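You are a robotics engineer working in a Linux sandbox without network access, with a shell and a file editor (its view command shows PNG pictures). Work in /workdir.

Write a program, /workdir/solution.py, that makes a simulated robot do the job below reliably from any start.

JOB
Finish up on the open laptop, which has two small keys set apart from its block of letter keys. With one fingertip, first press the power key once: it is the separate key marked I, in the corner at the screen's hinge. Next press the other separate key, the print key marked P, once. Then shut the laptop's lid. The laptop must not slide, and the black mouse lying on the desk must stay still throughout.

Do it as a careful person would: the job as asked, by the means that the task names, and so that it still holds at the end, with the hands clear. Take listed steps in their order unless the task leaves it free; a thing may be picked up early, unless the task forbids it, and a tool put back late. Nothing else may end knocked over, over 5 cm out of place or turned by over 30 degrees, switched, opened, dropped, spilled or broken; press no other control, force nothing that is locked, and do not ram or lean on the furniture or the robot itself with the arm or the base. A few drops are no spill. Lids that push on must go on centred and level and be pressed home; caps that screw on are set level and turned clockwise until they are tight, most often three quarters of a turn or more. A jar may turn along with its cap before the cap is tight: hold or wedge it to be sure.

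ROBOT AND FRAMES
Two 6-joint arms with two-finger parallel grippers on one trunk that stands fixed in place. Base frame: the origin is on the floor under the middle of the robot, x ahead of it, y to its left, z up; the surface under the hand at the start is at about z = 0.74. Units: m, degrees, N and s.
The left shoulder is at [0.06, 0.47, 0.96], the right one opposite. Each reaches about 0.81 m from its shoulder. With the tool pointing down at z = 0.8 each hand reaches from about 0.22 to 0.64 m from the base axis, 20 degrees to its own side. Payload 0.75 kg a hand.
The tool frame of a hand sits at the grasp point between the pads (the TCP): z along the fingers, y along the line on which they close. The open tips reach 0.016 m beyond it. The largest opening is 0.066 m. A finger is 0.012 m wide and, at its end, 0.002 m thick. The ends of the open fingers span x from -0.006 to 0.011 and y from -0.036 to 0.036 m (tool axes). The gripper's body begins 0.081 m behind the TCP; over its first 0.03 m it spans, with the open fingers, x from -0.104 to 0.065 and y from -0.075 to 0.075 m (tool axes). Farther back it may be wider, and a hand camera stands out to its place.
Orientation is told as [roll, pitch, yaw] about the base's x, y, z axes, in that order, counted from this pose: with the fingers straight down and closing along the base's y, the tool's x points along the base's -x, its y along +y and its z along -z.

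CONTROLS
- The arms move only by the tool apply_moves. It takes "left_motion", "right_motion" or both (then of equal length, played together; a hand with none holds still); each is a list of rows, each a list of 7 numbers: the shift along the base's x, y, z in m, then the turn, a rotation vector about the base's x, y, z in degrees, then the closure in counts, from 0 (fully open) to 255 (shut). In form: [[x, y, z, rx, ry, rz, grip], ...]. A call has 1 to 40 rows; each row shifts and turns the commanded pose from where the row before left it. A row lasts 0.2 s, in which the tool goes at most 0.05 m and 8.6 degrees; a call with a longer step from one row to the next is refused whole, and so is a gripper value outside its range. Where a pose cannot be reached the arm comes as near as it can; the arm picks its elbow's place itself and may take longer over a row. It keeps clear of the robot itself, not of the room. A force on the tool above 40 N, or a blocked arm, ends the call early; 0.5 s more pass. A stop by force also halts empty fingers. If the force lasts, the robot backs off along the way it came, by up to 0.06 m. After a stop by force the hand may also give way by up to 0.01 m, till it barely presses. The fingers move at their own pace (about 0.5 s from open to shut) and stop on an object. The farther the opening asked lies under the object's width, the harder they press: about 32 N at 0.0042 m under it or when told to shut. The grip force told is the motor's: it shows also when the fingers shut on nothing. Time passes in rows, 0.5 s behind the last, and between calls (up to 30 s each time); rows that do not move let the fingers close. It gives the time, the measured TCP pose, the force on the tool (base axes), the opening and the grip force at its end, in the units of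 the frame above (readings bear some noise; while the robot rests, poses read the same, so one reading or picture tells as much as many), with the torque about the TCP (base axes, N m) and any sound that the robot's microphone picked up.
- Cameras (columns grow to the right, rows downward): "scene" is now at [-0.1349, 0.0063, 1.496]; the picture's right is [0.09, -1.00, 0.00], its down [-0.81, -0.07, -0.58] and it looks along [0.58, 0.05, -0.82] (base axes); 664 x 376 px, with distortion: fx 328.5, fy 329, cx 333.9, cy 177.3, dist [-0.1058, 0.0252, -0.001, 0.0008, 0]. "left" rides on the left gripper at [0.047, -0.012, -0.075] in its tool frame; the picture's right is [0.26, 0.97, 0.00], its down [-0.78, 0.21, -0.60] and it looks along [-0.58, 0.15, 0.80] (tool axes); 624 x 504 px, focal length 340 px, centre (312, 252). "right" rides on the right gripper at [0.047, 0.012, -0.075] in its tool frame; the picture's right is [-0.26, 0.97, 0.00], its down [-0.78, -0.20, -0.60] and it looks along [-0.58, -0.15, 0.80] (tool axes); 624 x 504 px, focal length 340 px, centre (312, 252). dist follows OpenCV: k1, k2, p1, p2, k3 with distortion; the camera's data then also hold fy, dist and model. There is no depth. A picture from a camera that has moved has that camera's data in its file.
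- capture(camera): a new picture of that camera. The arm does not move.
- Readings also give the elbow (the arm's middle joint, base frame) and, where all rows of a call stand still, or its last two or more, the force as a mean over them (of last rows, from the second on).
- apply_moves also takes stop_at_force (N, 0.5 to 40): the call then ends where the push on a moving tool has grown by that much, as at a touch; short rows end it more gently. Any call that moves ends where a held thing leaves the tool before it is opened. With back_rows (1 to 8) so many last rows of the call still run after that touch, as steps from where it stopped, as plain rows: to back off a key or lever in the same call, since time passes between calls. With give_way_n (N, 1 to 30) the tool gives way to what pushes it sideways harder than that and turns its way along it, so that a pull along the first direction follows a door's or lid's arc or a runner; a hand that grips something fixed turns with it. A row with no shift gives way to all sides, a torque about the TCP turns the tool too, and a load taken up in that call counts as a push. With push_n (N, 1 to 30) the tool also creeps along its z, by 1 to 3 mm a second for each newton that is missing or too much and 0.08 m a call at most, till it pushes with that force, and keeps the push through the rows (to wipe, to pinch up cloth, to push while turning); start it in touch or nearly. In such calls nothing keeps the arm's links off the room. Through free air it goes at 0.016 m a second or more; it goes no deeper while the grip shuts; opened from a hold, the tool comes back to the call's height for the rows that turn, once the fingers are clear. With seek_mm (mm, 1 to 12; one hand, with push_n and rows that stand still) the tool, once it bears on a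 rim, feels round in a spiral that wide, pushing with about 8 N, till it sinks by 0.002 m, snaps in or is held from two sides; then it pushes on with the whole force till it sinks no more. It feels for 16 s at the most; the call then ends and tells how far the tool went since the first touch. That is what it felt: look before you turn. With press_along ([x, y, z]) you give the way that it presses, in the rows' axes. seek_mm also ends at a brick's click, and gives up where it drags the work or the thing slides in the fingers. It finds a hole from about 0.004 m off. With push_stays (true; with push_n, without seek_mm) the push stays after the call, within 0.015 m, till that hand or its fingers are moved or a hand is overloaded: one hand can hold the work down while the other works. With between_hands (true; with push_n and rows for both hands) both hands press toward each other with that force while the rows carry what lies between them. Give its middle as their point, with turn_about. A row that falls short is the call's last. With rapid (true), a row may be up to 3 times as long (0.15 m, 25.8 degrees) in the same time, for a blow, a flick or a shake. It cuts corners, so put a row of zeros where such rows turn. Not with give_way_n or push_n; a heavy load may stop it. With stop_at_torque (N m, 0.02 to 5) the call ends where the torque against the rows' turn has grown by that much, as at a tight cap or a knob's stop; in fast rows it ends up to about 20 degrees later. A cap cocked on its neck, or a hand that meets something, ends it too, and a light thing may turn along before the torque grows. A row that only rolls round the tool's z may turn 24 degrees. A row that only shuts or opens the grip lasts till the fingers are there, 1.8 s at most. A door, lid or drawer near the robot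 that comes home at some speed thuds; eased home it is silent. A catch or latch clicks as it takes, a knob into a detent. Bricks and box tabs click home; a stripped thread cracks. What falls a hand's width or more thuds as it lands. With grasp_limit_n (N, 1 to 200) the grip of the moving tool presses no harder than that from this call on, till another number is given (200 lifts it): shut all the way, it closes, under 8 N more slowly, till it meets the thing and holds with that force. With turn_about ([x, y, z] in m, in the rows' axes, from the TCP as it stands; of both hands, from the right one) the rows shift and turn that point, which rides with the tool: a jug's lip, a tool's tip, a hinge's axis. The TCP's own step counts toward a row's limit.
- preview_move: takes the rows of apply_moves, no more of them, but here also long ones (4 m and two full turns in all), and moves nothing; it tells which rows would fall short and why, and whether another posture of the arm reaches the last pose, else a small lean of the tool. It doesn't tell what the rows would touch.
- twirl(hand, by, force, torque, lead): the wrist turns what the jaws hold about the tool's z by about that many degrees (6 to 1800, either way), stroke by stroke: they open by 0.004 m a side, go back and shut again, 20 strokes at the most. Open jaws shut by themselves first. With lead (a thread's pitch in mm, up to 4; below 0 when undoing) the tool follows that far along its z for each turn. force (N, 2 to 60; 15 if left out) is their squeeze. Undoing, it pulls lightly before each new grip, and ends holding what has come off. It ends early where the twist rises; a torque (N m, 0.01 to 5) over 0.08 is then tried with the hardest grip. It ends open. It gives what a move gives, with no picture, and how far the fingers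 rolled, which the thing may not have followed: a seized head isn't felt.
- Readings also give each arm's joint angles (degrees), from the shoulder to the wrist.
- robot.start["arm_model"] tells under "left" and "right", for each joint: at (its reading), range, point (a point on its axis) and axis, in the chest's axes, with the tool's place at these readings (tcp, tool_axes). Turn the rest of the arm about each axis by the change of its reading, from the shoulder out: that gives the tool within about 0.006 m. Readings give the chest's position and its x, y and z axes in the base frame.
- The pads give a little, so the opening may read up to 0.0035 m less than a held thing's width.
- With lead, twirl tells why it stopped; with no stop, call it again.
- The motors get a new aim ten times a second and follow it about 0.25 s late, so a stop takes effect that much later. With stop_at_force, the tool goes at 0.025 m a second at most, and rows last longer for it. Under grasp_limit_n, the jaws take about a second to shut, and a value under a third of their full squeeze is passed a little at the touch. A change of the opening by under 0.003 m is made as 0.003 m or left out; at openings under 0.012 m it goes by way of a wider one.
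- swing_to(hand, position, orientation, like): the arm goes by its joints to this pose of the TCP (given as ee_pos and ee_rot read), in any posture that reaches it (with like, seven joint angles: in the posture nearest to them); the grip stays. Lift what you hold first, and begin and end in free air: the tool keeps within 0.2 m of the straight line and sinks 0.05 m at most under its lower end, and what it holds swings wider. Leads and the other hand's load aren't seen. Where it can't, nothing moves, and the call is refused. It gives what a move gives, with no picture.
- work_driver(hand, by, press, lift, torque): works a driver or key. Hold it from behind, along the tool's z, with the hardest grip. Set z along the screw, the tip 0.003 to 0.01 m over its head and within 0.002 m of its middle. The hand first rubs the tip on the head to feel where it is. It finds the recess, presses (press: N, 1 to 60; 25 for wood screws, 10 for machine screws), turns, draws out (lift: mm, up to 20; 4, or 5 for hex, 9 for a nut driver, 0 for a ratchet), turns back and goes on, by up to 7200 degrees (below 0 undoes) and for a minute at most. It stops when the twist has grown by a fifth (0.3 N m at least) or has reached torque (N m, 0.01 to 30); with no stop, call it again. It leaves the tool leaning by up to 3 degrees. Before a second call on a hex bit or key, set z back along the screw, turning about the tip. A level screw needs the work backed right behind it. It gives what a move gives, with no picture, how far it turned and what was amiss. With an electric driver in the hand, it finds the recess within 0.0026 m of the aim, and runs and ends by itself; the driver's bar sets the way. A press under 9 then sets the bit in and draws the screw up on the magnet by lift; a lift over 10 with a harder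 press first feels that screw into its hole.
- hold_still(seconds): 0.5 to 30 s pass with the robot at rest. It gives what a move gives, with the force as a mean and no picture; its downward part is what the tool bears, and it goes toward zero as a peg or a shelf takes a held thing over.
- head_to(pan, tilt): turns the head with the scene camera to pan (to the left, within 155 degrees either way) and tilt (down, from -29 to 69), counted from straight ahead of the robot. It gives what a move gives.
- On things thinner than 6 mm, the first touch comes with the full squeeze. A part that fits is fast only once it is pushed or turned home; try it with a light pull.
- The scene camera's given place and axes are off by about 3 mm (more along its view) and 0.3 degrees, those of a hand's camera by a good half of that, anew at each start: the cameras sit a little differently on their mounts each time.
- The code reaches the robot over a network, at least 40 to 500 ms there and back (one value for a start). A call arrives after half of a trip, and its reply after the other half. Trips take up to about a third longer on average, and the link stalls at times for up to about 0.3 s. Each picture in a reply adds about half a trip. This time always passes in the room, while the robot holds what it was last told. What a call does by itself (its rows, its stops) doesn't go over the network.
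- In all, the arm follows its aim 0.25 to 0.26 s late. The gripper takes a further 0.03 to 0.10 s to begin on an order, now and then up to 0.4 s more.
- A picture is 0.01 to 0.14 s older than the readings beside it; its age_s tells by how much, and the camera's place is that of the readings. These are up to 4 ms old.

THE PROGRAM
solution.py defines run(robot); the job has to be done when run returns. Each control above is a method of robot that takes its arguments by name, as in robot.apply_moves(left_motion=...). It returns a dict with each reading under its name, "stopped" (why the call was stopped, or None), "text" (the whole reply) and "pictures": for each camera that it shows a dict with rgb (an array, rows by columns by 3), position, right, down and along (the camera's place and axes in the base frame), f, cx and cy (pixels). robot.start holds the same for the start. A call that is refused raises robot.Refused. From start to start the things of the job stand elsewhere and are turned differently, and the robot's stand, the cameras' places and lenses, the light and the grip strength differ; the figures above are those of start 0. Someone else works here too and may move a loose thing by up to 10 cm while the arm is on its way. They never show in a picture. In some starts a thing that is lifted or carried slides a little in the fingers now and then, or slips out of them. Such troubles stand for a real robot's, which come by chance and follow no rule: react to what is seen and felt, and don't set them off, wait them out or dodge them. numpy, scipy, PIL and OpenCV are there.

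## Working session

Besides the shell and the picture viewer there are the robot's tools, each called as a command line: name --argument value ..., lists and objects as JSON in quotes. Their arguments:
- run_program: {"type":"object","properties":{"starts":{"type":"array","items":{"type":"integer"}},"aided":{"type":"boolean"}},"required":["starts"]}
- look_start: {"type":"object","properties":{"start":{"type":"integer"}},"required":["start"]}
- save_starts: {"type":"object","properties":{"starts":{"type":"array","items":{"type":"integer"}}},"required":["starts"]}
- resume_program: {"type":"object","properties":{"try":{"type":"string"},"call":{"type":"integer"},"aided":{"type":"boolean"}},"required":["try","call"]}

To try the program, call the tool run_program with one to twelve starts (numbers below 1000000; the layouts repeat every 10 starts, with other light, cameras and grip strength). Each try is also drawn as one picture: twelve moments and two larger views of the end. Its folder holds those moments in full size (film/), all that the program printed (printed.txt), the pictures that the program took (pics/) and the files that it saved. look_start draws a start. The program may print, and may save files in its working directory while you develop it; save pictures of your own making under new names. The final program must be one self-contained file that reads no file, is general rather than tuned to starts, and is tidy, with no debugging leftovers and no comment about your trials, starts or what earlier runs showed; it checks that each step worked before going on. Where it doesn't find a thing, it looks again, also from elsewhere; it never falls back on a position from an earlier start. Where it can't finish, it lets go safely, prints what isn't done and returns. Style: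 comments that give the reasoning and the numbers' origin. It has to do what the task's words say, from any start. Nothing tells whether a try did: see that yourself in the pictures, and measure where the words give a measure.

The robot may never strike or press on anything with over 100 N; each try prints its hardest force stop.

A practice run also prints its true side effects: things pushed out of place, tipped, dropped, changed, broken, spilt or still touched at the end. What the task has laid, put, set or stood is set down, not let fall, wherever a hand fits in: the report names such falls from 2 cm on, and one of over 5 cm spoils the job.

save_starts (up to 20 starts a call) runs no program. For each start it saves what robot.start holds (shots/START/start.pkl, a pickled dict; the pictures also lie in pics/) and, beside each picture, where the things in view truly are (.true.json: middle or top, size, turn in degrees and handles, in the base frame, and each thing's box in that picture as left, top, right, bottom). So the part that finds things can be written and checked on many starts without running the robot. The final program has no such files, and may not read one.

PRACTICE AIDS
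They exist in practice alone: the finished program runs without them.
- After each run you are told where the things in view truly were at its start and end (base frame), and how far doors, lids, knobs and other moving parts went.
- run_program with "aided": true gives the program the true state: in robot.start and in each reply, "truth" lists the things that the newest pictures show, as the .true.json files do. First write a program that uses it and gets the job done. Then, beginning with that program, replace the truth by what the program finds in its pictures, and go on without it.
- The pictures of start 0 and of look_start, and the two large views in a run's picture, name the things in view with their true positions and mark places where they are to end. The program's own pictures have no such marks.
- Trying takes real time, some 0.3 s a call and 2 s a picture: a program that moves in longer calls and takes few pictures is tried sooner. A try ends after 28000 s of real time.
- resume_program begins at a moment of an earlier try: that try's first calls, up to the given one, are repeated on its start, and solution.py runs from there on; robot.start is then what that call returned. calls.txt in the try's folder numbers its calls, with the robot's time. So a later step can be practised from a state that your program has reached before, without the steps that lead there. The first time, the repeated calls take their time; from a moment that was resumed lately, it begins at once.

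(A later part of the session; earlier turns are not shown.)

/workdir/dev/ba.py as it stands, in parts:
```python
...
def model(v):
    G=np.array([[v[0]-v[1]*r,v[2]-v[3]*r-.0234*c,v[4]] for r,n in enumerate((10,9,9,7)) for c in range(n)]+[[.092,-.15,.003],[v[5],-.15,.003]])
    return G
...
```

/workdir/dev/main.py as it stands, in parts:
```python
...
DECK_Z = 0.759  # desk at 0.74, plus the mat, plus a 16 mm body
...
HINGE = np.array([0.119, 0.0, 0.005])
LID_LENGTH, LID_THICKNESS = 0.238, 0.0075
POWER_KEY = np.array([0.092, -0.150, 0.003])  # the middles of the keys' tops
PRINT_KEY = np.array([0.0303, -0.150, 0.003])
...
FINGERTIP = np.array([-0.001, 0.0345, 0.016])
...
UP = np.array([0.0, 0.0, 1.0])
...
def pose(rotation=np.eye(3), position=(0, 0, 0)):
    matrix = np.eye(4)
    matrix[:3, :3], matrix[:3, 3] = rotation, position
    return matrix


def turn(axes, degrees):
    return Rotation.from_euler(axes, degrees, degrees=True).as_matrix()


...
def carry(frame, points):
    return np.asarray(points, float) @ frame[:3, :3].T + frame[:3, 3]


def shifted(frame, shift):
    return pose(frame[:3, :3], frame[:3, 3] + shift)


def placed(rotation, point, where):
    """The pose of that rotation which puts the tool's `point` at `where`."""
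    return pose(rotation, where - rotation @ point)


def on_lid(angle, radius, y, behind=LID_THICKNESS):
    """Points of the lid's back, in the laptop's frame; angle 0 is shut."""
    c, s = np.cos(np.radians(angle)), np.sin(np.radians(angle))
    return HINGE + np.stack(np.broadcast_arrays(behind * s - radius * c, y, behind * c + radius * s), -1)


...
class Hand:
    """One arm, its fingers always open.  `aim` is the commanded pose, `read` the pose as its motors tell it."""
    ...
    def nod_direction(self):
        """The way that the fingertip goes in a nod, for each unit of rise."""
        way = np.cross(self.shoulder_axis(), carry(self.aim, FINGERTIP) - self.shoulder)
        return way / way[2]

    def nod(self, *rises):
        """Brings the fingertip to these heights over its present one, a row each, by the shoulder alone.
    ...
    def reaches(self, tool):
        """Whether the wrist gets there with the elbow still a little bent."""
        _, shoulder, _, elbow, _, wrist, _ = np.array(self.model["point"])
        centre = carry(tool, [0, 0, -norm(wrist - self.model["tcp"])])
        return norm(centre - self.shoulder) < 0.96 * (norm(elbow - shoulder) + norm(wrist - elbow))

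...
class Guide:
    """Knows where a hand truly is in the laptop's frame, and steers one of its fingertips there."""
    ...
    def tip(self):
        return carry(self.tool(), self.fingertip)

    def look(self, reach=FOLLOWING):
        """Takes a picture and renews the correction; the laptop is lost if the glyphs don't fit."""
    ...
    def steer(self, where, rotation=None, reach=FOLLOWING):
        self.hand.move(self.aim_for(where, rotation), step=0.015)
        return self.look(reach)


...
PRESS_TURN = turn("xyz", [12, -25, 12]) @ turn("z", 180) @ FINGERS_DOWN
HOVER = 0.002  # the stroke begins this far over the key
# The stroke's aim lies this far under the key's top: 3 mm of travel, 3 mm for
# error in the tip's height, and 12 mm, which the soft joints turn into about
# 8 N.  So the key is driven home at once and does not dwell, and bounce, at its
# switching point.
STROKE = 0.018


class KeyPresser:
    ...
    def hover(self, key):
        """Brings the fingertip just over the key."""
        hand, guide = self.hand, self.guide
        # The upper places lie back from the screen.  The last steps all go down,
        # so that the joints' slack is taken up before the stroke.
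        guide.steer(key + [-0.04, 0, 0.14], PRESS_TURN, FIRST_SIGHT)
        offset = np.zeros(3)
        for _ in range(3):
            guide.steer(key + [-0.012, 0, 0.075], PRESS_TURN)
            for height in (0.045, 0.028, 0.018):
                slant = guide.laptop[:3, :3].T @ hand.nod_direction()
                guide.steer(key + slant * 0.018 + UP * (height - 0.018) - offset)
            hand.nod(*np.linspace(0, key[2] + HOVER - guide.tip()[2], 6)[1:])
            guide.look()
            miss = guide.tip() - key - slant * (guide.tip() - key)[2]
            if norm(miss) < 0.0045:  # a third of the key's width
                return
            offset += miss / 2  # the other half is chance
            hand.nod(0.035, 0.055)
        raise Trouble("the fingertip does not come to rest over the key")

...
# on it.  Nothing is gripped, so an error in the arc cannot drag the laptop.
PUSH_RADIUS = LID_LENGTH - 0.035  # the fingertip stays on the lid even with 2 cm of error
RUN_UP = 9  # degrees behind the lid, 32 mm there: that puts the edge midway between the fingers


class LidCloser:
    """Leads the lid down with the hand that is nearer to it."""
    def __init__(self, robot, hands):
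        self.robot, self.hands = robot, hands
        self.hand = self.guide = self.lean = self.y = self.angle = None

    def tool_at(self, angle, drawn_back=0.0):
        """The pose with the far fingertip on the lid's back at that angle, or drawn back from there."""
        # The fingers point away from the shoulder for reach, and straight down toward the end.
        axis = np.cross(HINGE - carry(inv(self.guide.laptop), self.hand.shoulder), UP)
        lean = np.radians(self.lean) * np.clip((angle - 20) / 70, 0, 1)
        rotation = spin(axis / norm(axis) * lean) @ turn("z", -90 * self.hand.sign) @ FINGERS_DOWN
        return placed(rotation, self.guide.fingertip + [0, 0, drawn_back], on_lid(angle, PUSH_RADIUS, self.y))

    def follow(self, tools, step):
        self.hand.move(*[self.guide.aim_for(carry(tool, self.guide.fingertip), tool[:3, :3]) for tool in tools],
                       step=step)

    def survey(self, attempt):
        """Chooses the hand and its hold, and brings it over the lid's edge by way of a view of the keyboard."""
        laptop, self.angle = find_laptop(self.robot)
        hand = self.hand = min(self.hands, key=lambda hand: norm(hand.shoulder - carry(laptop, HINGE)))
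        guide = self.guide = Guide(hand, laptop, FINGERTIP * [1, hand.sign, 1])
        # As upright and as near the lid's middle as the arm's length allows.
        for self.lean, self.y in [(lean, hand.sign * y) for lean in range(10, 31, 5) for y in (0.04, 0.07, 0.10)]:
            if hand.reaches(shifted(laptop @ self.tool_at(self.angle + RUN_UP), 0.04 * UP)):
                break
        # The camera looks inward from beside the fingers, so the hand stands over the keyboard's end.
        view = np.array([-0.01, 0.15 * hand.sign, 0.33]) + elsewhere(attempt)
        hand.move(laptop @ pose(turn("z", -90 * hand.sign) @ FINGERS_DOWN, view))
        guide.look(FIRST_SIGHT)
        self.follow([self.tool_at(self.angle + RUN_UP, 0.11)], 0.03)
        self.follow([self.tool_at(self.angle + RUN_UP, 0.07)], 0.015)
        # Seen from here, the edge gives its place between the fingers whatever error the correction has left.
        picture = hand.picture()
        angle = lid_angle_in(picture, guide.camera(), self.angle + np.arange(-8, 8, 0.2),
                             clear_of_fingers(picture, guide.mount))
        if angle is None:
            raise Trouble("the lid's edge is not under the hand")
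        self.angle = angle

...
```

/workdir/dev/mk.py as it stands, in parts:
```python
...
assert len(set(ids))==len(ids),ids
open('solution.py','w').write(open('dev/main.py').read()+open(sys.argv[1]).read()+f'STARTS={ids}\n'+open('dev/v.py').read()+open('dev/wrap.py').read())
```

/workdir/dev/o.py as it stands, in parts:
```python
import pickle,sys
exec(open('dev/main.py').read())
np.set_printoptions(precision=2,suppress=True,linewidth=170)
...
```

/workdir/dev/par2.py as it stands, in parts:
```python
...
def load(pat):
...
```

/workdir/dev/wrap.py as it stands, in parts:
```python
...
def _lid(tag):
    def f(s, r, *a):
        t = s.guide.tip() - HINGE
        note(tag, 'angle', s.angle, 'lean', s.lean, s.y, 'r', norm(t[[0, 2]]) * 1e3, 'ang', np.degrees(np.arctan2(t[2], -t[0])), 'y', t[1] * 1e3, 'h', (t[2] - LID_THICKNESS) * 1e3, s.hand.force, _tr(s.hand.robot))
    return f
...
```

run_program --starts '[40,49,41]' --aided true

```text
start 40: the program ran to its end; ended at 36 s after 24 calls; force stops 0; side effects: laptop lid is still touched; picture: runs/040_start40/film.png
truly, at the start (base frame, m): laptop power key middle [0.472, -0.07, 0.759], slid to -0.0 (shut 0.0, open 0.003); laptop print key middle [0.41, -0.07, 0.759], slid to -0.0 (shut 0.0, open 0.003); laptop lid middle [0.524, 0.08, 0.88], turned to 100.2 degrees (shut 0.0, open 105.0); mouse middle [0.397, -0.207, 0.76], turned 130.0 degrees; laptop middle [0.38, 0.08, 0.751], turned -90.0 degrees; desk mat middle [0.38, 0.0, 0.741], turned -90.0 degrees; laptop cord middle [0.513, 0.225, 0.745]
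truly, at the end (base frame, m): laptop lid middle [0.381, 0.08, 0.785], turned to 8.6 degrees (shut 0.0, open 105.0); mouse middle [0.396, -0.208, 0.76], turned 130.0 degrees; laptop middle [0.379, 0.08, 0.751], turned -90.0 degrees; desk mat middle [0.379, 0.0, 0.741], turned -90.0 degrees; pattern sheet middle [0.46, -0.015, 0.74], its own corners [[0.562, -0.093, 0.74], [0.568, 0.055, 0.74], [0.358, 0.063, 0.74], [0.352, -0.085, 0.74]], 100% lying open; laptop cord middle [0.513, 0.225, 0.745]; laptop plug middle [0.7, 0.2, 0.761], turned 0.0 degrees; brush water cup middle [0.515, -0.365, 0.781], turned 0.0 degrees; printer output tray middle [0.42, 0.555, 0.761], slid to 0.075 (shut 0.0, open 0.085)
truly, parts that move: laptop power key slides from 0 (shut) to 3 (open) mm: -0 at the start, -0 to -0 on the way, -0 at the end; laptop print key slides from 0 (shut) to 3 (open) mm: -0 at the start, -0 to -0 on the way, -0 at the end; laptop lid turns from 0 (shut) to 105 (open) degrees: 100.2 at the start, 8.6 to 100.2 on the way, 8.6 at the end; scanner lid turns from 0 (shut) to 70 (open) degrees: -0 at the start, -0 to -0 on the way, -0 at the end; card reader cancel key slides from 0 (shut) to 3 (open) mm: -0 at the start, -0 to -0 on the way, -0 at the end; card reader seven key slides from 0 (shut) to 3 (open) mm: -0 at the start, -0 to -0 on the way, -0 at the end; card reader four key slides from 0 (shut) to 3 (open) mm: -0 at the start, -0 to -0 on the way, -0 at the end; card reader one key slides from 0 (shut) to 3 (open) mm: -0 at the start, -0 to -0 on the way, -0 at the end

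start 49: the program ran to its end; ended at 42 s after 24 calls; force stops 0; side effects: laptop lid is still touched; picture: runs/040_start49/film.png
truly, at the start (base frame, m): laptop power key middle [0.472, -0.07, 0.759], slid to -0.0 (shut 0.0, open 0.003); laptop print key middle [0.41, -0.07, 0.759], slid to -0.0 (shut 0.0, open 0.003); laptop lid middle [0.524, 0.08, 0.88], turned to 100.2 degrees (shut 0.0, open 105.0); mouse middle [0.482, -0.222, 0.76], turned -8.0 degrees; laptop middle [0.38, 0.08, 0.751], turned -90.0 degrees; desk mat middle [0.38, 0.0, 0.741], turned -90.0 degrees; laptop cord middle [0.513, 0.225, 0.745]
truly, at the end (base frame, m): laptop power key middle [0.471, -0.07, 0.759], slid to -0.0 (shut 0.0, open 0.003); laptop lid middle [0.381, 0.08, 0.786], turned to 9.2 degrees (shut 0.0, open 105.0); mouse middle [0.482, -0.222, 0.76], turned -8.0 degrees; laptop middle [0.379, 0.08, 0.751], turned -90.0 degrees; desk mat middle [0.379, 0.0, 0.741], turned -90.0 degrees; laptop cord middle [0.513, 0.225, 0.745]; pattern sheet middle [0.46, -0.015, 0.74], its own corners [[0.562, -0.093, 0.74], [0.568, 0.055, 0.74], [0.358, 0.063, 0.74], [0.352, -0.085, 0.74]], 100% lying open; printer output tray middle [0.42, 0.555, 0.761], slid to 0.075 (shut 0.0, open 0.085); laptop plug middle [0.7, 0.2, 0.761], turned 0.0 degrees; brush water cup middle [0.515, -0.365, 0.781], turned 0.0 degrees; newspaper middle [0.56, 0.52, 0.896], its own corners [[0.436, 0.712, 0.896], [0.429, 0.332, 0.896], [0.684, 0.328, 0.897], [0.691, 0.708, 0.897]], 100% lying open
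truly, parts that move: laptop power key slides from 0 (shut) to 3 (open) mm: -0 at the start, -0 to -0 on the way, -0 at the end; laptop print key slides from 0 (shut) to 3 (open) mm: -0 at the start, -0 to -0 on the way, -0 at the end; laptop lid turns from 0 (shut) to 105 (open) degrees: 100.2 at the start, 9.2 to 100.2 on the way, 9.2 at the end; scanner lid turns from 0 (shut) to 70 (open) degrees: -0 at the start, -0 to -0 on the way, -0 at the end; printer output tray slides from 0 (shut) to 85 (open) mm: 75 at the start, 75 to 75 on the way, 75 at the end

start 41: the program ran to its end; ended at 35 s after 24 calls; force stops 0; side effects: laptop lid is still touched; picture: runs/040_start41/film.png
truly, at the start (base frame, m): laptop power key middle [0.472, -0.07, 0.759], slid to -0.0 (shut 0.0, open 0.003); laptop print key middle [0.41, -0.07, 0.759], slid to -0.0 (shut 0.0, open 0.003); laptop lid middle [0.524, 0.08, 0.88], turned to 100.2 degrees (shut 0.0, open 105.0); mouse middle [0.467, -0.17, 0.76], turned 19.0 degrees; laptop middle [0.38, 0.08, 0.751], turned -90.0 degrees; desk mat middle [0.38, 0.0, 0.741], turned -90.0 degrees; laptop cord middle [0.513, 0.225, 0.745]
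truly, at the end (base frame, m): laptop power key middle [0.471, -0.07, 0.759], slid to -0.0 (shut 0.0, open 0.003); laptop lid middle [0.382, 0.08, 0.788], turned to 9.9 degrees (shut 0.0, open 105.0); mouse middle [0.467, -0.17, 0.76], turned 19.0 degrees; laptop middle [0.379, 0.08, 0.751], turned -90.0 degrees; desk mat middle [0.38, 0.0, 0.741], turned -90.0 degrees; laptop cord middle [0.513, 0.225, 0.745]; pattern sheet middle [0.46, -0.015, 0.74], its own corners [[0.562, -0.093, 0.74], [0.568, 0.055, 0.74], [0.358, 0.063, 0.74], [0.352, -0.085, 0.74]], 100% lying open; printer output tray middle [0.42, 0.555, 0.761], slid to 0.075 (shut 0.0, open 0.085); laptop plug middle [0.7, 0.2, 0.761], turned 0.0 degrees; brush water cup middle [0.515, -0.365, 0.781], turned 0.0 degrees; newspaper middle [0.56, 0.52, 0.896], its own corners [[0.436, 0.712, 0.896], [0.429, 0.332, 0.896], [0.684, 0.328, 0.897], [0.691, 0.708, 0.897]], 100% lying open
truly, parts that move: laptop power key slides from 0 (shut) to 3 (open) mm: -0 at the start, -0 to -0 on the way, -0 at the end; laptop print key slides from 0 (shut) to 3 (open) mm: -0 at the start, -0 to -0 on the way, -0 at the end; laptop lid turns from 0 (shut) to 105 (open) degrees: 100.2 at the start, 9.9 to 100.2 on the way, 9.9 at the end; scanner lid turns from 0 (shut) to 70 (open) degrees: -0 at the start, -0 to -0 on the way, -0 at the end; printer output tray slides from 0 (shut) to 85 (open) mm: 75 at the start, 75 to 75 on the way, 75 at the end
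```

```bash
cd /workdir; for d in runs/040_*; do echo == $d; grep -E "REC|EXC|STOP|heard" $d/notes.txt | cut -c4-150; done
```

```text
== runs/040_start40
 in lid 100.20 r 215.72 ang 113.28 y 74.71 mouse [0. 0. 0.] 0.00 laptop [0. 0. 0.] F [3.9, -1.1, 5.3]
 arc lid 100.20 r 190.83 ang 111.41 y 70.66 mouse [0. 0. 0.] 0.00 laptop [0. 0. 0.] F [23.0, -14.6, 2.7]
 arc lid 98.10 r 188.74 ang 106.71 y 70.68 mouse [0. 0. 0.] 0.00 laptop [0. 0. 0.] F [23.8, -15.2, 1.5]
 arc lid 93.30 r 185.79 ang 100.53 y 69.99 mouse [0. 0. 0.] 0.00 laptop [ 0.  0. -1.] F [22.1, -14.4, 1.9]
 arc lid 84.70 r 182.39 ang 90.06 y 69.46 mouse [0. 0. 0.] 0.00 laptop [-1.  0. -1.] F [19.2, -13.5, 2.3]
 arc lid 74.40 r 179.47 ang 79.21 y 69.04 mouse [0. 0. 0.] 0.00 laptop [-1.  0.  0.] F [17.9, -12.8, 2.4]
 arc lid 64.10 r 176.75 ang 68.48 y 69.72 mouse [0. 0. 0.] 0.00 laptop [-1.  0. -1.] F [14.5, -11.2, 2.9]
 arc lid 54.40 r 175.53 ang 58.14 y 68.44 mouse [-1. -1.  0.] 0.00 laptop [-1.  0.  0.] F [12.7, -11.7, 1.7]
 arc lid 44.10 r 172.70 ang 47.32 y 71.43 mouse [ 0. -1.  0.] 0.00 laptop [-1.  0.  0.] F [12.1, -10.1, 1.8]
 arc lid 37.00 r 173.61 ang 39.85 y 71.37 mouse [-1. -1.  0.] 0.00 laptop [-1.  0.  0.] F [2.2, 1.1, 4.3]
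 arc lid 28.40 r 174.98 ang 30.47 y 72.11 mouse [-1. -1.  0.] 0.00 laptop [-1.  0.  0.] F [3.0, -1.9, 6.5]
 arc lid 18.10 r 174.13 ang 19.64 y 73.97 mouse [-1. -1.  0.] 0.00 laptop [-1.  0. -1.] F [3.3, -2.1, 7.3]
 arc lid 8.70 r 173.58 ang 9.56 y 74.01 mouse [-1. -1.  0.] 0.00 laptop [-1.  0.  0.] F [3.3, -2.0, 6.0]
== runs/040_start41
 in lid 100.20 r 225.94 ang 111.37 y 101.73 mouse [0. 0. 0.] 0.00 laptop [0. 0. 0.] F [19.2, -10.7, 4.6]
 arc lid 100.20 r 204.98 ang 109.44 y 100.01 mouse [0. 0. 0.] 0.00 laptop [0. 0. 0.] F [25.6, -14.1, 4.3]
 arc lid 98.80 r 202.07 ang 104.63 y 100.49 mouse [0. 0. 0.] 0.00 laptop [0. 0. 0.] F [26.6, -14.6, 2.9]
 arc lid 94.40 r 199.33 ang 99.48 y 100.59 mouse [0. 0. 0.] 0.00 laptop [ 0.  0. -1.] F [23.8, -13.1, 4.0]
 arc lid 85.80 r 196.07 ang 89.79 y 100.76 mouse [0. 0. 0.] 0.00 laptop [ 0.  0. -1.] F [19.1, -12.3, 2.0]
 arc lid 75.70 r 190.82 ang 79.80 y 101.11 mouse [0. 0. 0.] 0.00 laptop [-1.  0.  0.] F [18.0, -11.0, 4.3]
 arc lid 65.30 r 186.36 ang 69.39 y 101.10 mouse [0. 0. 0.] 0.00 laptop [-1.  0.  0.] F [15.3, -9.0, 2.6]
 arc lid 55.10 r 182.60 ang 59.08 y 101.12 mouse [0. 0. 0.] 0.00 laptop [-1.  0. -1.] F [14.8, -9.7, 2.4]
 arc lid 44.90 r 177.39 ang 48.63 y 102.37 mouse [0. 0. 0.] 0.00 laptop [-1.  0. -1.] F [12.4, -10.8, 0.2]
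 arc lid 36.60 r 174.93 ang 40.08 y 102.85 mouse [0. 0. 0.] 0.00 laptop [-1.  0. -1.] F [8.9, -5.7, 2.1]
 arc lid 29.30 r 176.57 ang 32.35 y 101.43 mouse [0. 0. 0.] 0.00 laptop [-1.  0. -1.] F [2.6, -0.4, 7.4]
 arc lid 19.70 r 172.78 ang 22.08 y 100.86 mouse [0. 0. 0.] 0.00 laptop [-1.  0.  0.] F [2.6, -0.1, 7.4]
 arc lid 10.00 r 169.42 ang 11.65 y 100.35 mouse [0. 0. 0.] 0.00 laptop [-1.  0.  0.] F [2.6, -1.8, 7.2]
== runs/040_start49
 in lid 100.20 r 226.96 ang 111.83 y 104.24 mouse [0. 0. 0.] 0.00 laptop [0. 0. 0.] F [16.7, -8.3, 6.2]
 arc lid 100.20 r 201.67 ang 110.81 y 101.46 mouse [0. 0. 0.] 0.00 laptop [0. 0. 0.] F [26.0, -14.0, 3.8]
 arc lid 99.00 r 199.09 ang 105.51 y 101.41 mouse [0. 0. 0.] 0.00 laptop [ 0.  0. -1.] F [27.3, -14.9, 3.5]
 arc lid 94.70 r 196.77 ang 100.40 y 101.98 mouse [0. 0. 0.] 0.00 laptop [ 0.  0. -1.] F [25.0, -13.2, 3.5]
 arc lid 85.60 r 193.11 ang 89.81 y 103.75 mouse [0. 0. 0.] 0.00 laptop [-1.  0. -1.] F [21.6, -13.3, 3.2]
 arc lid 76.20 r 189.52 ang 80.33 y 105.53 mouse [0. 0. 0.] 0.00 laptop [-1.  0. -1.] F [19.2, -10.6, 4.2]
 arc lid 66.10 r 185.47 ang 70.37 y 107.56 mouse [0. 0. 0.] 0.00 laptop [-1.  0.  0.] F [16.4, -10.5, 3.9]
 arc lid 55.50 r 180.80 ang 59.69 y 109.82 mouse [0. 0. 0.] 0.00 laptop [-1.  0. -1.] F [14.8, -10.3, 3.7]
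 arc lid 46.00 r 176.17 ang 50.06 y 112.26 mouse [0. 0. 0.] 0.00 laptop [-1.  0.  0.] F [13.5, -9.5, 2.0]
 arc lid 36.90 r 174.59 ang 40.72 y 113.67 mouse [0. 0. 0.] 0.00 laptop [-1.  0.  0.] F [10.1, -7.0, 3.3]
 arc lid 29.30 r 175.61 ang 32.70 y 113.82 mouse [0. 0. 0.] 0.00 laptop [-1.  0.  0.] F [4.3, -1.4, 8.2]
 arc lid 19.30 r 173.96 ang 22.24 y 114.96 mouse [0. 0. 0.] 0.00 laptop [-1.  0.  0.] F [3.4, -2.1, 7.7]
 arc lid 9.20 r 171.35 ang 11.55 y 115.90 mouse [0. 0. 0.] 0.00 laptop [-1.  0.  0.] F [3.3, -1.3, 7.0]
```

```bash
cd /workdir; ls shots | tr '\n' ' '; cat > dev/reach.py <<'E'
import sys,pickle,json,glob,types
sys.path.insert(0,'dev')
from main import *
for s in range(10):
    st=pickle.load(open(f'shots/{s}/start.pkl','rb'))
    f=glob.glob(f'shots/{s}/**/*scene*.true.json',recursive=True)[0]
    T=json.load(open(f)); T=T if isinstance(T,list) else T.get('things',T)
    T={t['name']:t for t in T}
    c=T['laptop']['centre']; yaw=T['laptop']['yaw']+90
    R=types.SimpleNamespace(start=st)
    hands=Hand(R,'left'),Hand(R,'right')
    laptop=pose(turn('z',yaw),[c[0],c[1],DECK_Z])
    C=LidCloser(R,hands); hand=C.hand=min(hands,key=lambda h:norm(h.shoulder-carry(laptop,HINGE)))
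    C.guide=Guide(hand,laptop,FINGERTIP*[1,hand.sign,1])
    _, sh, _, el, _, wr, _ = np.array(hand.model["point"])
    full=norm(el-sh)+norm(wr-el)
    def frac(tool): return norm(carry(tool,[0,0,-norm(wr-hand.model['tcp'])])-hand.shoulder)/full
    out=[]
    for C.lean in (10,20,30,40):
        C.y=0.1*hand.sign
        out.append(f"{C.lean}: {frac(laptop@C.tool_at(109)):.2f}/{frac(laptop@C.tool_at(109,0.11)):.2f}")
    print(s,c,yaw,hand.side,hand.shoulder.round(3),round(full,3),' '.join(out))
E
python dev/reach.py; grep -h -E "SURVEY" runs/032*/notes.txt | cut -c1-120;  for d in runs/032*; do echo $d $(grep -h -E "FOLLOW" $d/notes.txt | sed 's/.*\[/[/; s/lid.*//' | tr '\n' ' '); done
```

```text
0 1 10 11 12 13 14 15 16 17 18 19 2 20 21 22 23 24 25 26 27 28 29 3 30 31 32 33 34 35 36 37 38 39 4 5 6 7 8 9 0 [0.38, 0.08, 0.751] 0.0 left [0.06 0.47 0.96] 0.606 10: 0.92/0.98 20: 0.86/0.89 30: 0.80/0.79 40: 0.75/0.70
1 [0.38, 0.08, 0.751] 0.0 left [0.06 0.47 0.96] 0.606 10: 0.92/0.98 20: 0.86/0.89 30: 0.80/0.79 40: 0.75/0.70
2 [0.38, 0.03, 0.751] 0.0 left [0.06 0.47 0.96] 0.606 10: 0.97/1.01 20: 0.90/0.92 30: 0.84/0.83 40: 0.79/0.74
3 [0.38, 0.08, 0.751] 0.0 left [0.06 0.47 0.96] 0.606 10: 0.92/0.98 20: 0.86/0.89 30: 0.80/0.79 40: 0.75/0.70
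4 [0.43, 0.08, 0.751] 0.0 left [0.06 0.47 0.96] 0.606 10: 0.99/1.04 20: 0.93/0.95 30: 0.87/0.85 40: 0.81/0.76
5 [0.38, 0.08, 0.751] 0.0 left [0.06 0.47 0.96] 0.606 10: 0.92/0.98 20: 0.86/0.88 30: 0.80/0.79 40: 0.75/0.70
6 [0.38, 0.03, 0.751] 0.0 left [0.06 0.47 0.96] 0.606 10: 0.97/1.01 20: 0.90/0.92 30: 0.84/0.83 40: 0.79/0.74
7 [0.38, 0.08, 0.751] 0.0 left [0.06 0.47 0.96] 0.606 10: 0.92/0.98 20: 0.86/0.89 30: 0.80/0.79 40: 0.75/0.70
8 [0.38, 0.13, 0.751] 0.0 left [0.06 0.47 0.96] 0.606 10: 0.89/0.94 20: 0.83/0.85 30: 0.77/0.76 40: 0.71/0.67
9 [0.38, 0.08, 0.751] 0.0 left [0.06 0.47 0.96] 0.606 10: 0.92/0.98 20: 0.86/0.89 30: 0.80/0.79 40: 0.74/0.70
SURVEY angle 102.40 lean 10 0.10 r 267.88 ang 104.76 y 111.47 h 251.54 [6.4, -1.7, 6.9] lid 100.7
SURVEY angle 103.20 lean 10 0.10 r 246.09 ang 106.61 y 109.50 h 228.32 [27.9, -15.5, 6.4] lid 101.1
SURVEY angle 104.60 lean 15 0.10 r 267.25 ang 104.40 y 116.30 h 251.35 [6.2, -3.7, 7.1] lid 100.8
SURVEY angle 100.30 lean 10 0.10 r 266.96 ang 104.95 y 109.83 h 250.42 [9.2, -5.5, 7.5] lid 100.8
SURVEY angle 100.00 lean 20 0.10 r 264.82 ang 102.18 y 111.85 h 251.36 [0.5, -2.3, 7.2] lid 101.6
SURVEY angle 102.00 lean 10 0.10 r 263.80 ang 105.04 y 106.05 h 247.26 [15.1, -8.2, 8.1] lid 101.4
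SURVEY angle 98.90 lean 20 0.10 r 266.07 ang 103.44 y 112.84 h 251.28 [3.9, -3.0, 7.5] lid 100.9
SURVEY angle 104.20 lean 10 0.10 r 248.53 ang 106.02 y 109.75 h 231.38 [28.2, -15.4, 7.3] lid 101.4
SURVEY angle 107.20 lean 10 0.04 r 259.94 ang 107.87 y 43.32 h 239.90 [10.0, -5.3, -0.1] lid 103.0
SURVEY angle 103.10 lean 10 0.10 r 250.44 ang 105.49 y 107.67 h 233.84 [29.5, -16.0, 8.2] lid 101.2
runs/032_start40 [-22.2, 11.9, -13.0] [6.4, -1.7, 6.9] [6.2, -1.7, 5.8] [3.3, -1.3, 7.2]
runs/032_start41 [-24.9, 12.0, -12.9] [27.9, -15.5, 6.4] [13.6, -6.7, 5.0] [2.7, -1.6, 6.5]
runs/032_start42 [-20.9, 12.1, -11.5] [6.2, -3.7, 7.1] [3.2, -1.4, 5.1] [1.9, -0.8, 6.9]
runs/032_start43 [-21.9, 11.4, -10.0] [9.2, -5.5, 7.5] [2.5, 0.2, 5.4] [1.8, -1.8, 7.6]
runs/032_start44 [-17.6, 8.5, -7.0] [0.5, -2.3, 7.2] [1.8, 0.5, 5.8] [0.8, -0.8, 6.5]
runs/032_start45 [-26.4, 14.2, -15.1] [15.1, -8.2, 8.1] [5.5, -2.3, 6.9] [3.7, -2.6, 7.5]
runs/032_start46 [-18.7, 11.7, -7.8] [3.9, -3.0, 7.5] [1.0, 1.2, 4.1] [2.9, -2.8, 7.5]
runs/032_start47 [-25.1, 12.8, -13.9] [28.2, -15.4, 7.3] [4.5, -2.1, 6.9] [2.7, -1.8, 7.1]
runs/032_start48 [-7.9, 6.3, -1.2] [10.0, -5.3, -0.1] [4.8, -2.7, 6.7] [2.7, -1.0, 6.3]
runs/032_start49 [-26.1, 13.1, -14.8] [29.5, -16.0, 8.2] [13.0, -7.6, 7.3] [4.1, -3.1, 7.8]
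```

```bash
cd /workdir; cat > dev/a37.py <<'E'
import sys,re; sys.path.insert(0,'dev')
from par2 import *
np.set_printoptions(precision=1,suppress=True,linewidth=200)
D=load('runs/037*')
for d in D: d['e']=d['p0'][2]-int(re.match(r'g(\d+)',d['v']).group(1))
print(np.percentile([d['e'] for d in D],[1,5,25,50,75,90,95,99]))
for s in sorted({d['start'] for d in D}):
    E=[d for d in D if d['start']==s]
    print(s,np.array([d['e'] for d in E][::4]).round().astype(int))
# bad rate by stroke index
for s in sorted({d['start'] for d in D}):
    for i,d in enumerate([d for d in D if d['start']==s]): d['i']=i
for a in range(0,132,12):
    E=[d for d in D if a<=d['i']<a+12]
    print(a,len(E),'2F',sum(d['kind']=='bad' and d['flip'] for d in E),'X',sum(d['kind']=='bad' and not d['flip'] for d in E), 'p1',np.mean([d['p1'] for d in E],0),'lid',np.mean([d['x'][0] for d in E]))
E
python dev/a37.py; grep PAR runs/037_start4/notes.txt | sed -n '1,4p;100,104p'; grep -c RES runs/037*/notes.txt
```

```text
[-3.8 -2.2 -0.6  0.5  1.7  3.2  6.2 20.5]
1 [-2  0 -1 -1 -1  0 -1  0  0  0  1  2  0  1  0  0  0 -2  1  1  2  1 -2  2  1  4  1  1  3  0 -2  0  3]
4 [-1 -1 -3  0  0 -5  0 -2  0  1  2 -1  0  0  1 -2  0 -2 -4 -5 -1  3  2 -2  1  0  4  7 -5 -2  9 14]
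9 [-2 -1 -1  0 -1  0  0  1  1  0 -1  0  0 -1  1  0  2 -1 -1  1  4  1  3  2  1  2  3  4 -1  3  0 -1 -2]
14 [-4  1 -5 -1 -1 -2  0  1  2 -2  2  2  1  3  2  1  1 -3  0  2 -1  4  3 -1  2  5  4  2  8 23 19]
21 [-2 -3  1 -1  0  0  0  0 -2  1 -1  1  0 -2  2  1  2  2 -2 -1 -4  2  3]
24 [ 0 -2 -1 -1  0 -1 -2 -1 -1  1  0  1  1  0  1  0  1  2  1  1  1  1  3  1  2  1  3  0  5  5 15 20 12]
29 [-1 -1 -1 -1 -1 -1  0  0  0 -2  0  0  0  2  1  0  1  1  1  1  1  0  1  0  2  0  3  1  3  1  0  2  2]
31 [-2 -1 -1  0  1  0  0  0  0  0 -1  0  1  1  0  0  1  2  0  2 -1  2  1  0  1  1  3  3  3  2  2  3  2]
34 [-2 -1 -2 -1 -2 -2  1 -1  0  0  0  0 -2 -2 -2 -1  2  1  3  3 -1  0  4  3  3  0 -1  1 15 12 16 12 25]
39 [-1 -2 -1  1 -1  1 -2 -1 -2  0  0 -1  0  1  1  1  1  1 -2  0  1  1 -1  0  1  2  2  3  3  0  3 -2  3]
44 [-1  0  0  0 -2 -4 -2  1  1 -2 -2  1  1 -3  0  3 -1  1 -2  1 -1  4  3  2  1  1  4  7  6  7  6  9 19]
0 132 2F 5 X 1 p1 [-0.9 -1.5 -5.7] lid 0.0
12 132 2F 4 X 3 p1 [-1.1 -0.9 -5.7] lid 0.0
24 132 2F 7 X 2 p1 [-1.1 -0.8 -5.8] lid 0.0
36 132 2F 8 X 2 p1 [-1.2 -0.8 -5.9] lid 0.0
48 132 2F 12 X 4 p1 [-1.  -0.8 -6. ] lid 0.0
60 132 2F 16 X 2 p1 [-1.2 -0.7 -6. ] lid 0.0
72 132 2F 7 X 3 p1 [-1.3 -0.6 -6.2] lid 0.0
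84 127 2F 15 X 1 p1 [-1.3 -0.5 -6.2] lid 0.0
96 120 2F 17 X 4 p1 [-1.3 -0.4 -6.4] lid 0.0
108 120 2F 16 X 4 p1 [-1.7 -0.6 -6.3] lid 0.0
120 94 2F 6 X 2 p1 [-1.9 -0.6 -6.3] lid 0.0
PAR g5e21 0 1 0 0 100.20 100.10 -0.26 0.57 3.93 -3.46 -0.81 -5.66 0 -0.00 0
PAR g9e12 1 1 0 0 100.10 101.00 3.19 -1.28 8.86 1.25 -2.72 -5.31 0 -0.00 0
PAR g13e12 0 1 0 0 101.00 101.40 4.01 4.38 11.92 -1.27 0.31 -5.99 0 -0.00 0
PAR g6e16 1 1 0 0 101.40 101.70 2.63 -0.55 5.98 -0.15 -2.48 -5.25 0 -0.00 0
PAR g9e12 0 1 0 0 104.40 104.20 2.54 3.89 11.38 -2.86 0.81 -6.11 0 -0.00 0
PAR g13e12 1 1 0 0 104.20 104.20 1.80 3.25 13.32 -3.04 0.54 -5.90 0 -0.00 0
PAR g5e21 0 1 0 0 104.20 104.10 1.53 4.05 5.86 -1.95 2.23 -6.88 0 -0.00 0
PAR g9e16 1 1 0 0 104.10 104.00 2.37 1.01 9.02 -2.38 -2.17 -7.02 0 -0.00 0
PAR g9e12 0 1 0 0 104.00 104.10 1.21 4.06 8.40 -2.39 2.21 -6.82 0 -0.00 0
runs/037_start1/notes.txt:3
runs/037_start14/notes.txt:6
runs/037_start21/notes.txt:11
runs/037_start24/notes.txt:4
runs/037_start29/notes.txt:0
runs/037_start31/notes.txt:2
runs/037_start34/notes.txt:3
runs/037_start39/notes.txt:2
runs/037_start4/notes.txt:0
runs/037_start44/notes.txt:1
runs/037_start9/notes.txt:0
```

```bash
cd /workdir; grep -h HOVER runs/032*/notes.txt; cat > dev/chk.py <<'E'
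import sys; sys.path.insert(0,'dev')
from main import *
from par2 import load
np.set_printoptions(precision=3,suppress=True)
for key in (POWER_KEY,PRINT_KEY):
    T=placed(PRESS_TURN,FINGERTIP,key-[0,0,0.003])
    for x in (-0.104,0.065):
        for y in (-0.075,0.075):
            print(x,y,carry(T,[x,y,-0.081]))
for run in ('035','036','037'):
    D=load(f'runs/{run}*'); print(run,'no click',sum(d['kind']=='none' for d in D),'of them flipped',sum(d['kind']=='none' and d['flip'] for d in D))
E
python dev/chk.py; ls runs/032_start47/film runs/032_start47/pics | head -60 | tr '\n' ' '
```

```text
HOVER [1.4 2.9 3.7] rot [-1.3  1.5  0.4]
HOVER [1.6 1.  5.8] rot [0.2 0.4 0.2]
HOVER [2.1 1.4 3.4] rot [-1.4  1.4 -0. ]
HOVER [1.3 1.9 4.5] rot [0.1 0.7 0.5]
HOVER [2.1 1.4 3.2] rot [-1.5  1.6 -0.5]
HOVER [2.4 0.7 4.2] rot [-0.5  0.1 -0.9]
HOVER [ 2.9 -0.2  1.4] rot [-1.6  1.3  0.1]
HOVER [2.5 2.8 2.7] rot [-0.5  0.6  0.4]
HOVER [ 0.8 -0.6  0.8] rot [-1.5  1.2 -0.6]
HOVER [2.  0.2 3.1] rot [-0.2  0.  -1.1]
HOVER [3.9 0.6 2.7] rot [-1.7  2.1  1.1]
HOVER [1.7 1.6 2. ] rot [-0.5  1.   1.5]
HOVER [3.6 1.1 3.7] rot [-1.4  1.6 -0.5]
HOVER [3.5 1.3 2.5] rot [-0.2  0.6  0. ]
HOVER [2.4 0.1 1.1] rot [-1.7  1.3 -0.7]
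HOVER [1.6 1.1 3.8] rot [-0.1  0.5 -0.7]
HOVER [1.7 1.6 2.9] rot [-1.3  1.1 -0.1]
HOVER [1.5 2.7 3.2] rot [0.  0.3 0.6]
HOVER [ 1.2 -0.4  0.2] rot [-1.2  1.4 -0.2]
HOVER [2.9 1.5 4.8] rot [ 0.1  0.4 -0.4]
-0.104 -0.075 [-0.066 -0.095  0.063]
-0.104 0.075 [-0.023 -0.235  0.035]
0.065 -0.075 [ 0.084 -0.063  0.135]
0.065 0.075 [ 0.127 -0.204  0.106]
-0.104 -0.075 [-0.128 -0.095  0.063]
-0.104 0.075 [-0.084 -0.235  0.035]
0.065 -0.075 [ 0.022 -0.063  0.135]
0.065 0.075 [ 0.065 -0.204  0.106]
035 no click 30 of them flipped 5
036 no click 24 of them flipped 3
037 no click 6 of them flipped 1
runs/032_start47/film: 00_0s.png 01_7s.png 02_13s.png 03_26s.png 04_37s.png 05_48s.png 06_61s.png 07_69s.png 08_87s.png 09_100s.png 10_106s.png 11_106s.png  runs/032_start47/pics: 000_left.json 000_left.png 000_right.json 000_right.png 000_scene.json 000_scene.png 006_scene.json 006_scene.png 007_right.json 007_right.png 009_right.json 009_right.png 012_right.json 012_right.png 014_right.json 014_right.png 017_right.json 017_right.png 018_right.json 018_right.png 020_right.json 020_right.png 023_right.json 023_right.png 025_right.json 025_right.png 027_right.json 027_right.png 030_right.json 030_right.png 032_right.json 032_right.png 035_right.json 035_right.png 038_right.json 038_right.png 041_right.json 041_right.png 043_right.json 043_right.png 045_right.json 045_right.png 048_right.json 048_right.png 050_right.json 
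```

```bash
cd /workdir; cp dev/main.py dev/main_v3.py; python - <<'E'
p='dev/main.py'; s=open(p).read()
def rep(a,b):
    global s
    assert s.count(a)==1,(s.count(a),a)
    s=s.replace(a,b)
rep('''HOVER = 0.002  # the stroke begins this far over the key
# The stroke's aim lies this far under the key's top: 3 mm of travel, 3 mm for
# error in the tip's height, and 12 mm, which the soft joints turn into about
# 8 N.  So the key is driven home at once and does not dwell, and bounce, at its
# switching point.
STROKE = 0.018
''','''KEY_TRAVEL = 0.003
# A key that dwells at its switching point may bounce and count twice.  So the
# stroke begins HOVER over the key, which lets the tip gather speed, and its aim
# lies STROKE under the key's top: the travel, 3 mm for error in the tip's
# height, and 10 mm, which the soft joints turn into about 7 N.
HOVER, STROKE = 0.005, 0.016
''')
rep('''        offset = np.zeros(3)
        for _ in range(3):
            guide.steer(key + [-0.012, 0, 0.075], PRESS_TURN)
            for height in (0.045, 0.028, 0.018):
                slant = guide.laptop[:3, :3].T @ hand.nod_direction()
                guide.steer(key + slant * 0.018 + UP * (height - 0.018) - offset)
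            hand.nod(*np.linspace(0, key[2] + HOVER - guide.tip()[2], 6)[1:])
            guide.look()
            miss = guide.tip() - key - slant * (guide.tip() - key)[2]
            if norm(miss) < 0.0045:  # a third of the key's width
                return
''','''        bottom, offset = key - KEY_TRAVEL * UP, np.zeros(3)
        for _ in range(4):
            guide.steer(key + [-0.012, 0, 0.075], PRESS_TURN)
            # A nod runs aslant, so it sets out beside the key, from 21 mm over the end of its travel.
            for above in (0.027, 0.010, 0.0):
                slant = guide.laptop[:3, :3].T @ hand.nod_direction()
                guide.steer(bottom + slant * 0.021 + UP * above - offset)
            hand.nod(*np.linspace(0, key[2] + HOVER - guide.tip()[2], 6)[1:])
            guide.look()
            gap = guide.tip() - bottom
            miss = gap - slant * gap[2]
            if norm(miss) < 0.0035 and HOVER / 2 < gap[2] - KEY_TRAVEL < 2 * HOVER:  # a quarter of the key's width
                return
''')
rep('''        """Whether the wrist gets there with the elbow still a little bent."""''','''        """Whether the wrist gets there with the elbow bent by 45 degrees; straighter, friction reads as 30 N."""''')
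rep('''< 0.96 * (norm''','''< 0.92 * (norm''')
rep('''PUSH_RADIUS = LID_LENGTH - 0.035  # the fingertip stays on the lid even with 2 cm of error
RUN_UP = 9  # degrees behind the lid, 32 mm there: that puts the edge midway between the fingers
''','''# Meanwhile the fingertip slides toward the hinge, so that its friction holds the
# laptop down; sliding outward, it would rock the laptop and shake the mouse.  It
# starts 21 mm inside the edge, a margin for error, and ends 54 mm inside, so
# that the edge still passes the near finger.
SPIRAL = (30, 110), (LID_LENGTH - 0.054, LID_LENGTH - 0.021)  # angles, and the radii at them
PUSH_Y = 0.10  # toward the hand's own side, for reach; 7 cm of the lid are left beyond it
RUN_UP = 10  # degrees behind the lid, 38 mm there: that puts the edge midway between the fingers
STAND_OFF = 0.11  # drawn back this far, the fingers are well clear of the edge
''')
rep('''        self.hand = self.guide = self.lean = self.y = self.angle = None''','''        self.hand = self.guide = self.lean = self.angle = None''')
rep('''        return placed(rotation, self.guide.fingertip + [0, 0, drawn_back], on_lid(angle, PUSH_RADIUS, self.y))''',
'''        where = on_lid(angle, np.interp(angle, *SPIRAL), PUSH_Y * self.hand.sign)
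        return placed(rotation, self.guide.fingertip + [0, 0, drawn_back], where)''')
rep('''        # As upright and as near the lid's middle as the arm's length allows.
        for self.lean, self.y in [(lean, hand.sign * y) for lean in range(10, 31, 5) for y in (0.04, 0.07, 0.10)]:
            if hand.reaches(shifted(laptop @ self.tool_at(self.angle + RUN_UP), 0.04 * UP)):
                break
''','''        for self.lean in range(15, 41, 5):  # as upright as the arm's length allows
            if all(hand.reaches(laptop @ self.tool_at(self.angle + RUN_UP, back)) for back in (0, STAND_OFF)):
                break
''')
rep('''        self.follow([self.tool_at(self.angle + RUN_UP, 0.11)], 0.03)
        self.follow([self.tool_at(self.angle + RUN_UP, 0.07)], 0.015)''','''        self.follow([self.tool_at(self.angle + RUN_UP, STAND_OFF)], 0.03)
        self.follow([self.tool_at(self.angle + RUN_UP, 0.07)], 0.015)''')
rep('''            self.follow([self.tool_at(self.angle + RUN_UP, 0.11)], 0.03)''','''            self.follow([self.tool_at(self.angle + RUN_UP, STAND_OFF)], 0.03)''')
open(p,'w').write(s)
p='dev/wrap.py'; s=open(p).read()
rep("s.lean, s.y, 'r'","s.lean, s.hand.side, 'r'")
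open(p,'w').write(s)
E
python -c "
import numpy as np
print(2*np.degrees(np.arccos(0.92)))"
cat dev/main.py dev/wrap.py > solution.py; python -m pyflakes dev/main.py 2>/dev/null; awk 'length>120' dev/main.py
```

```text
46.14783613126194
```

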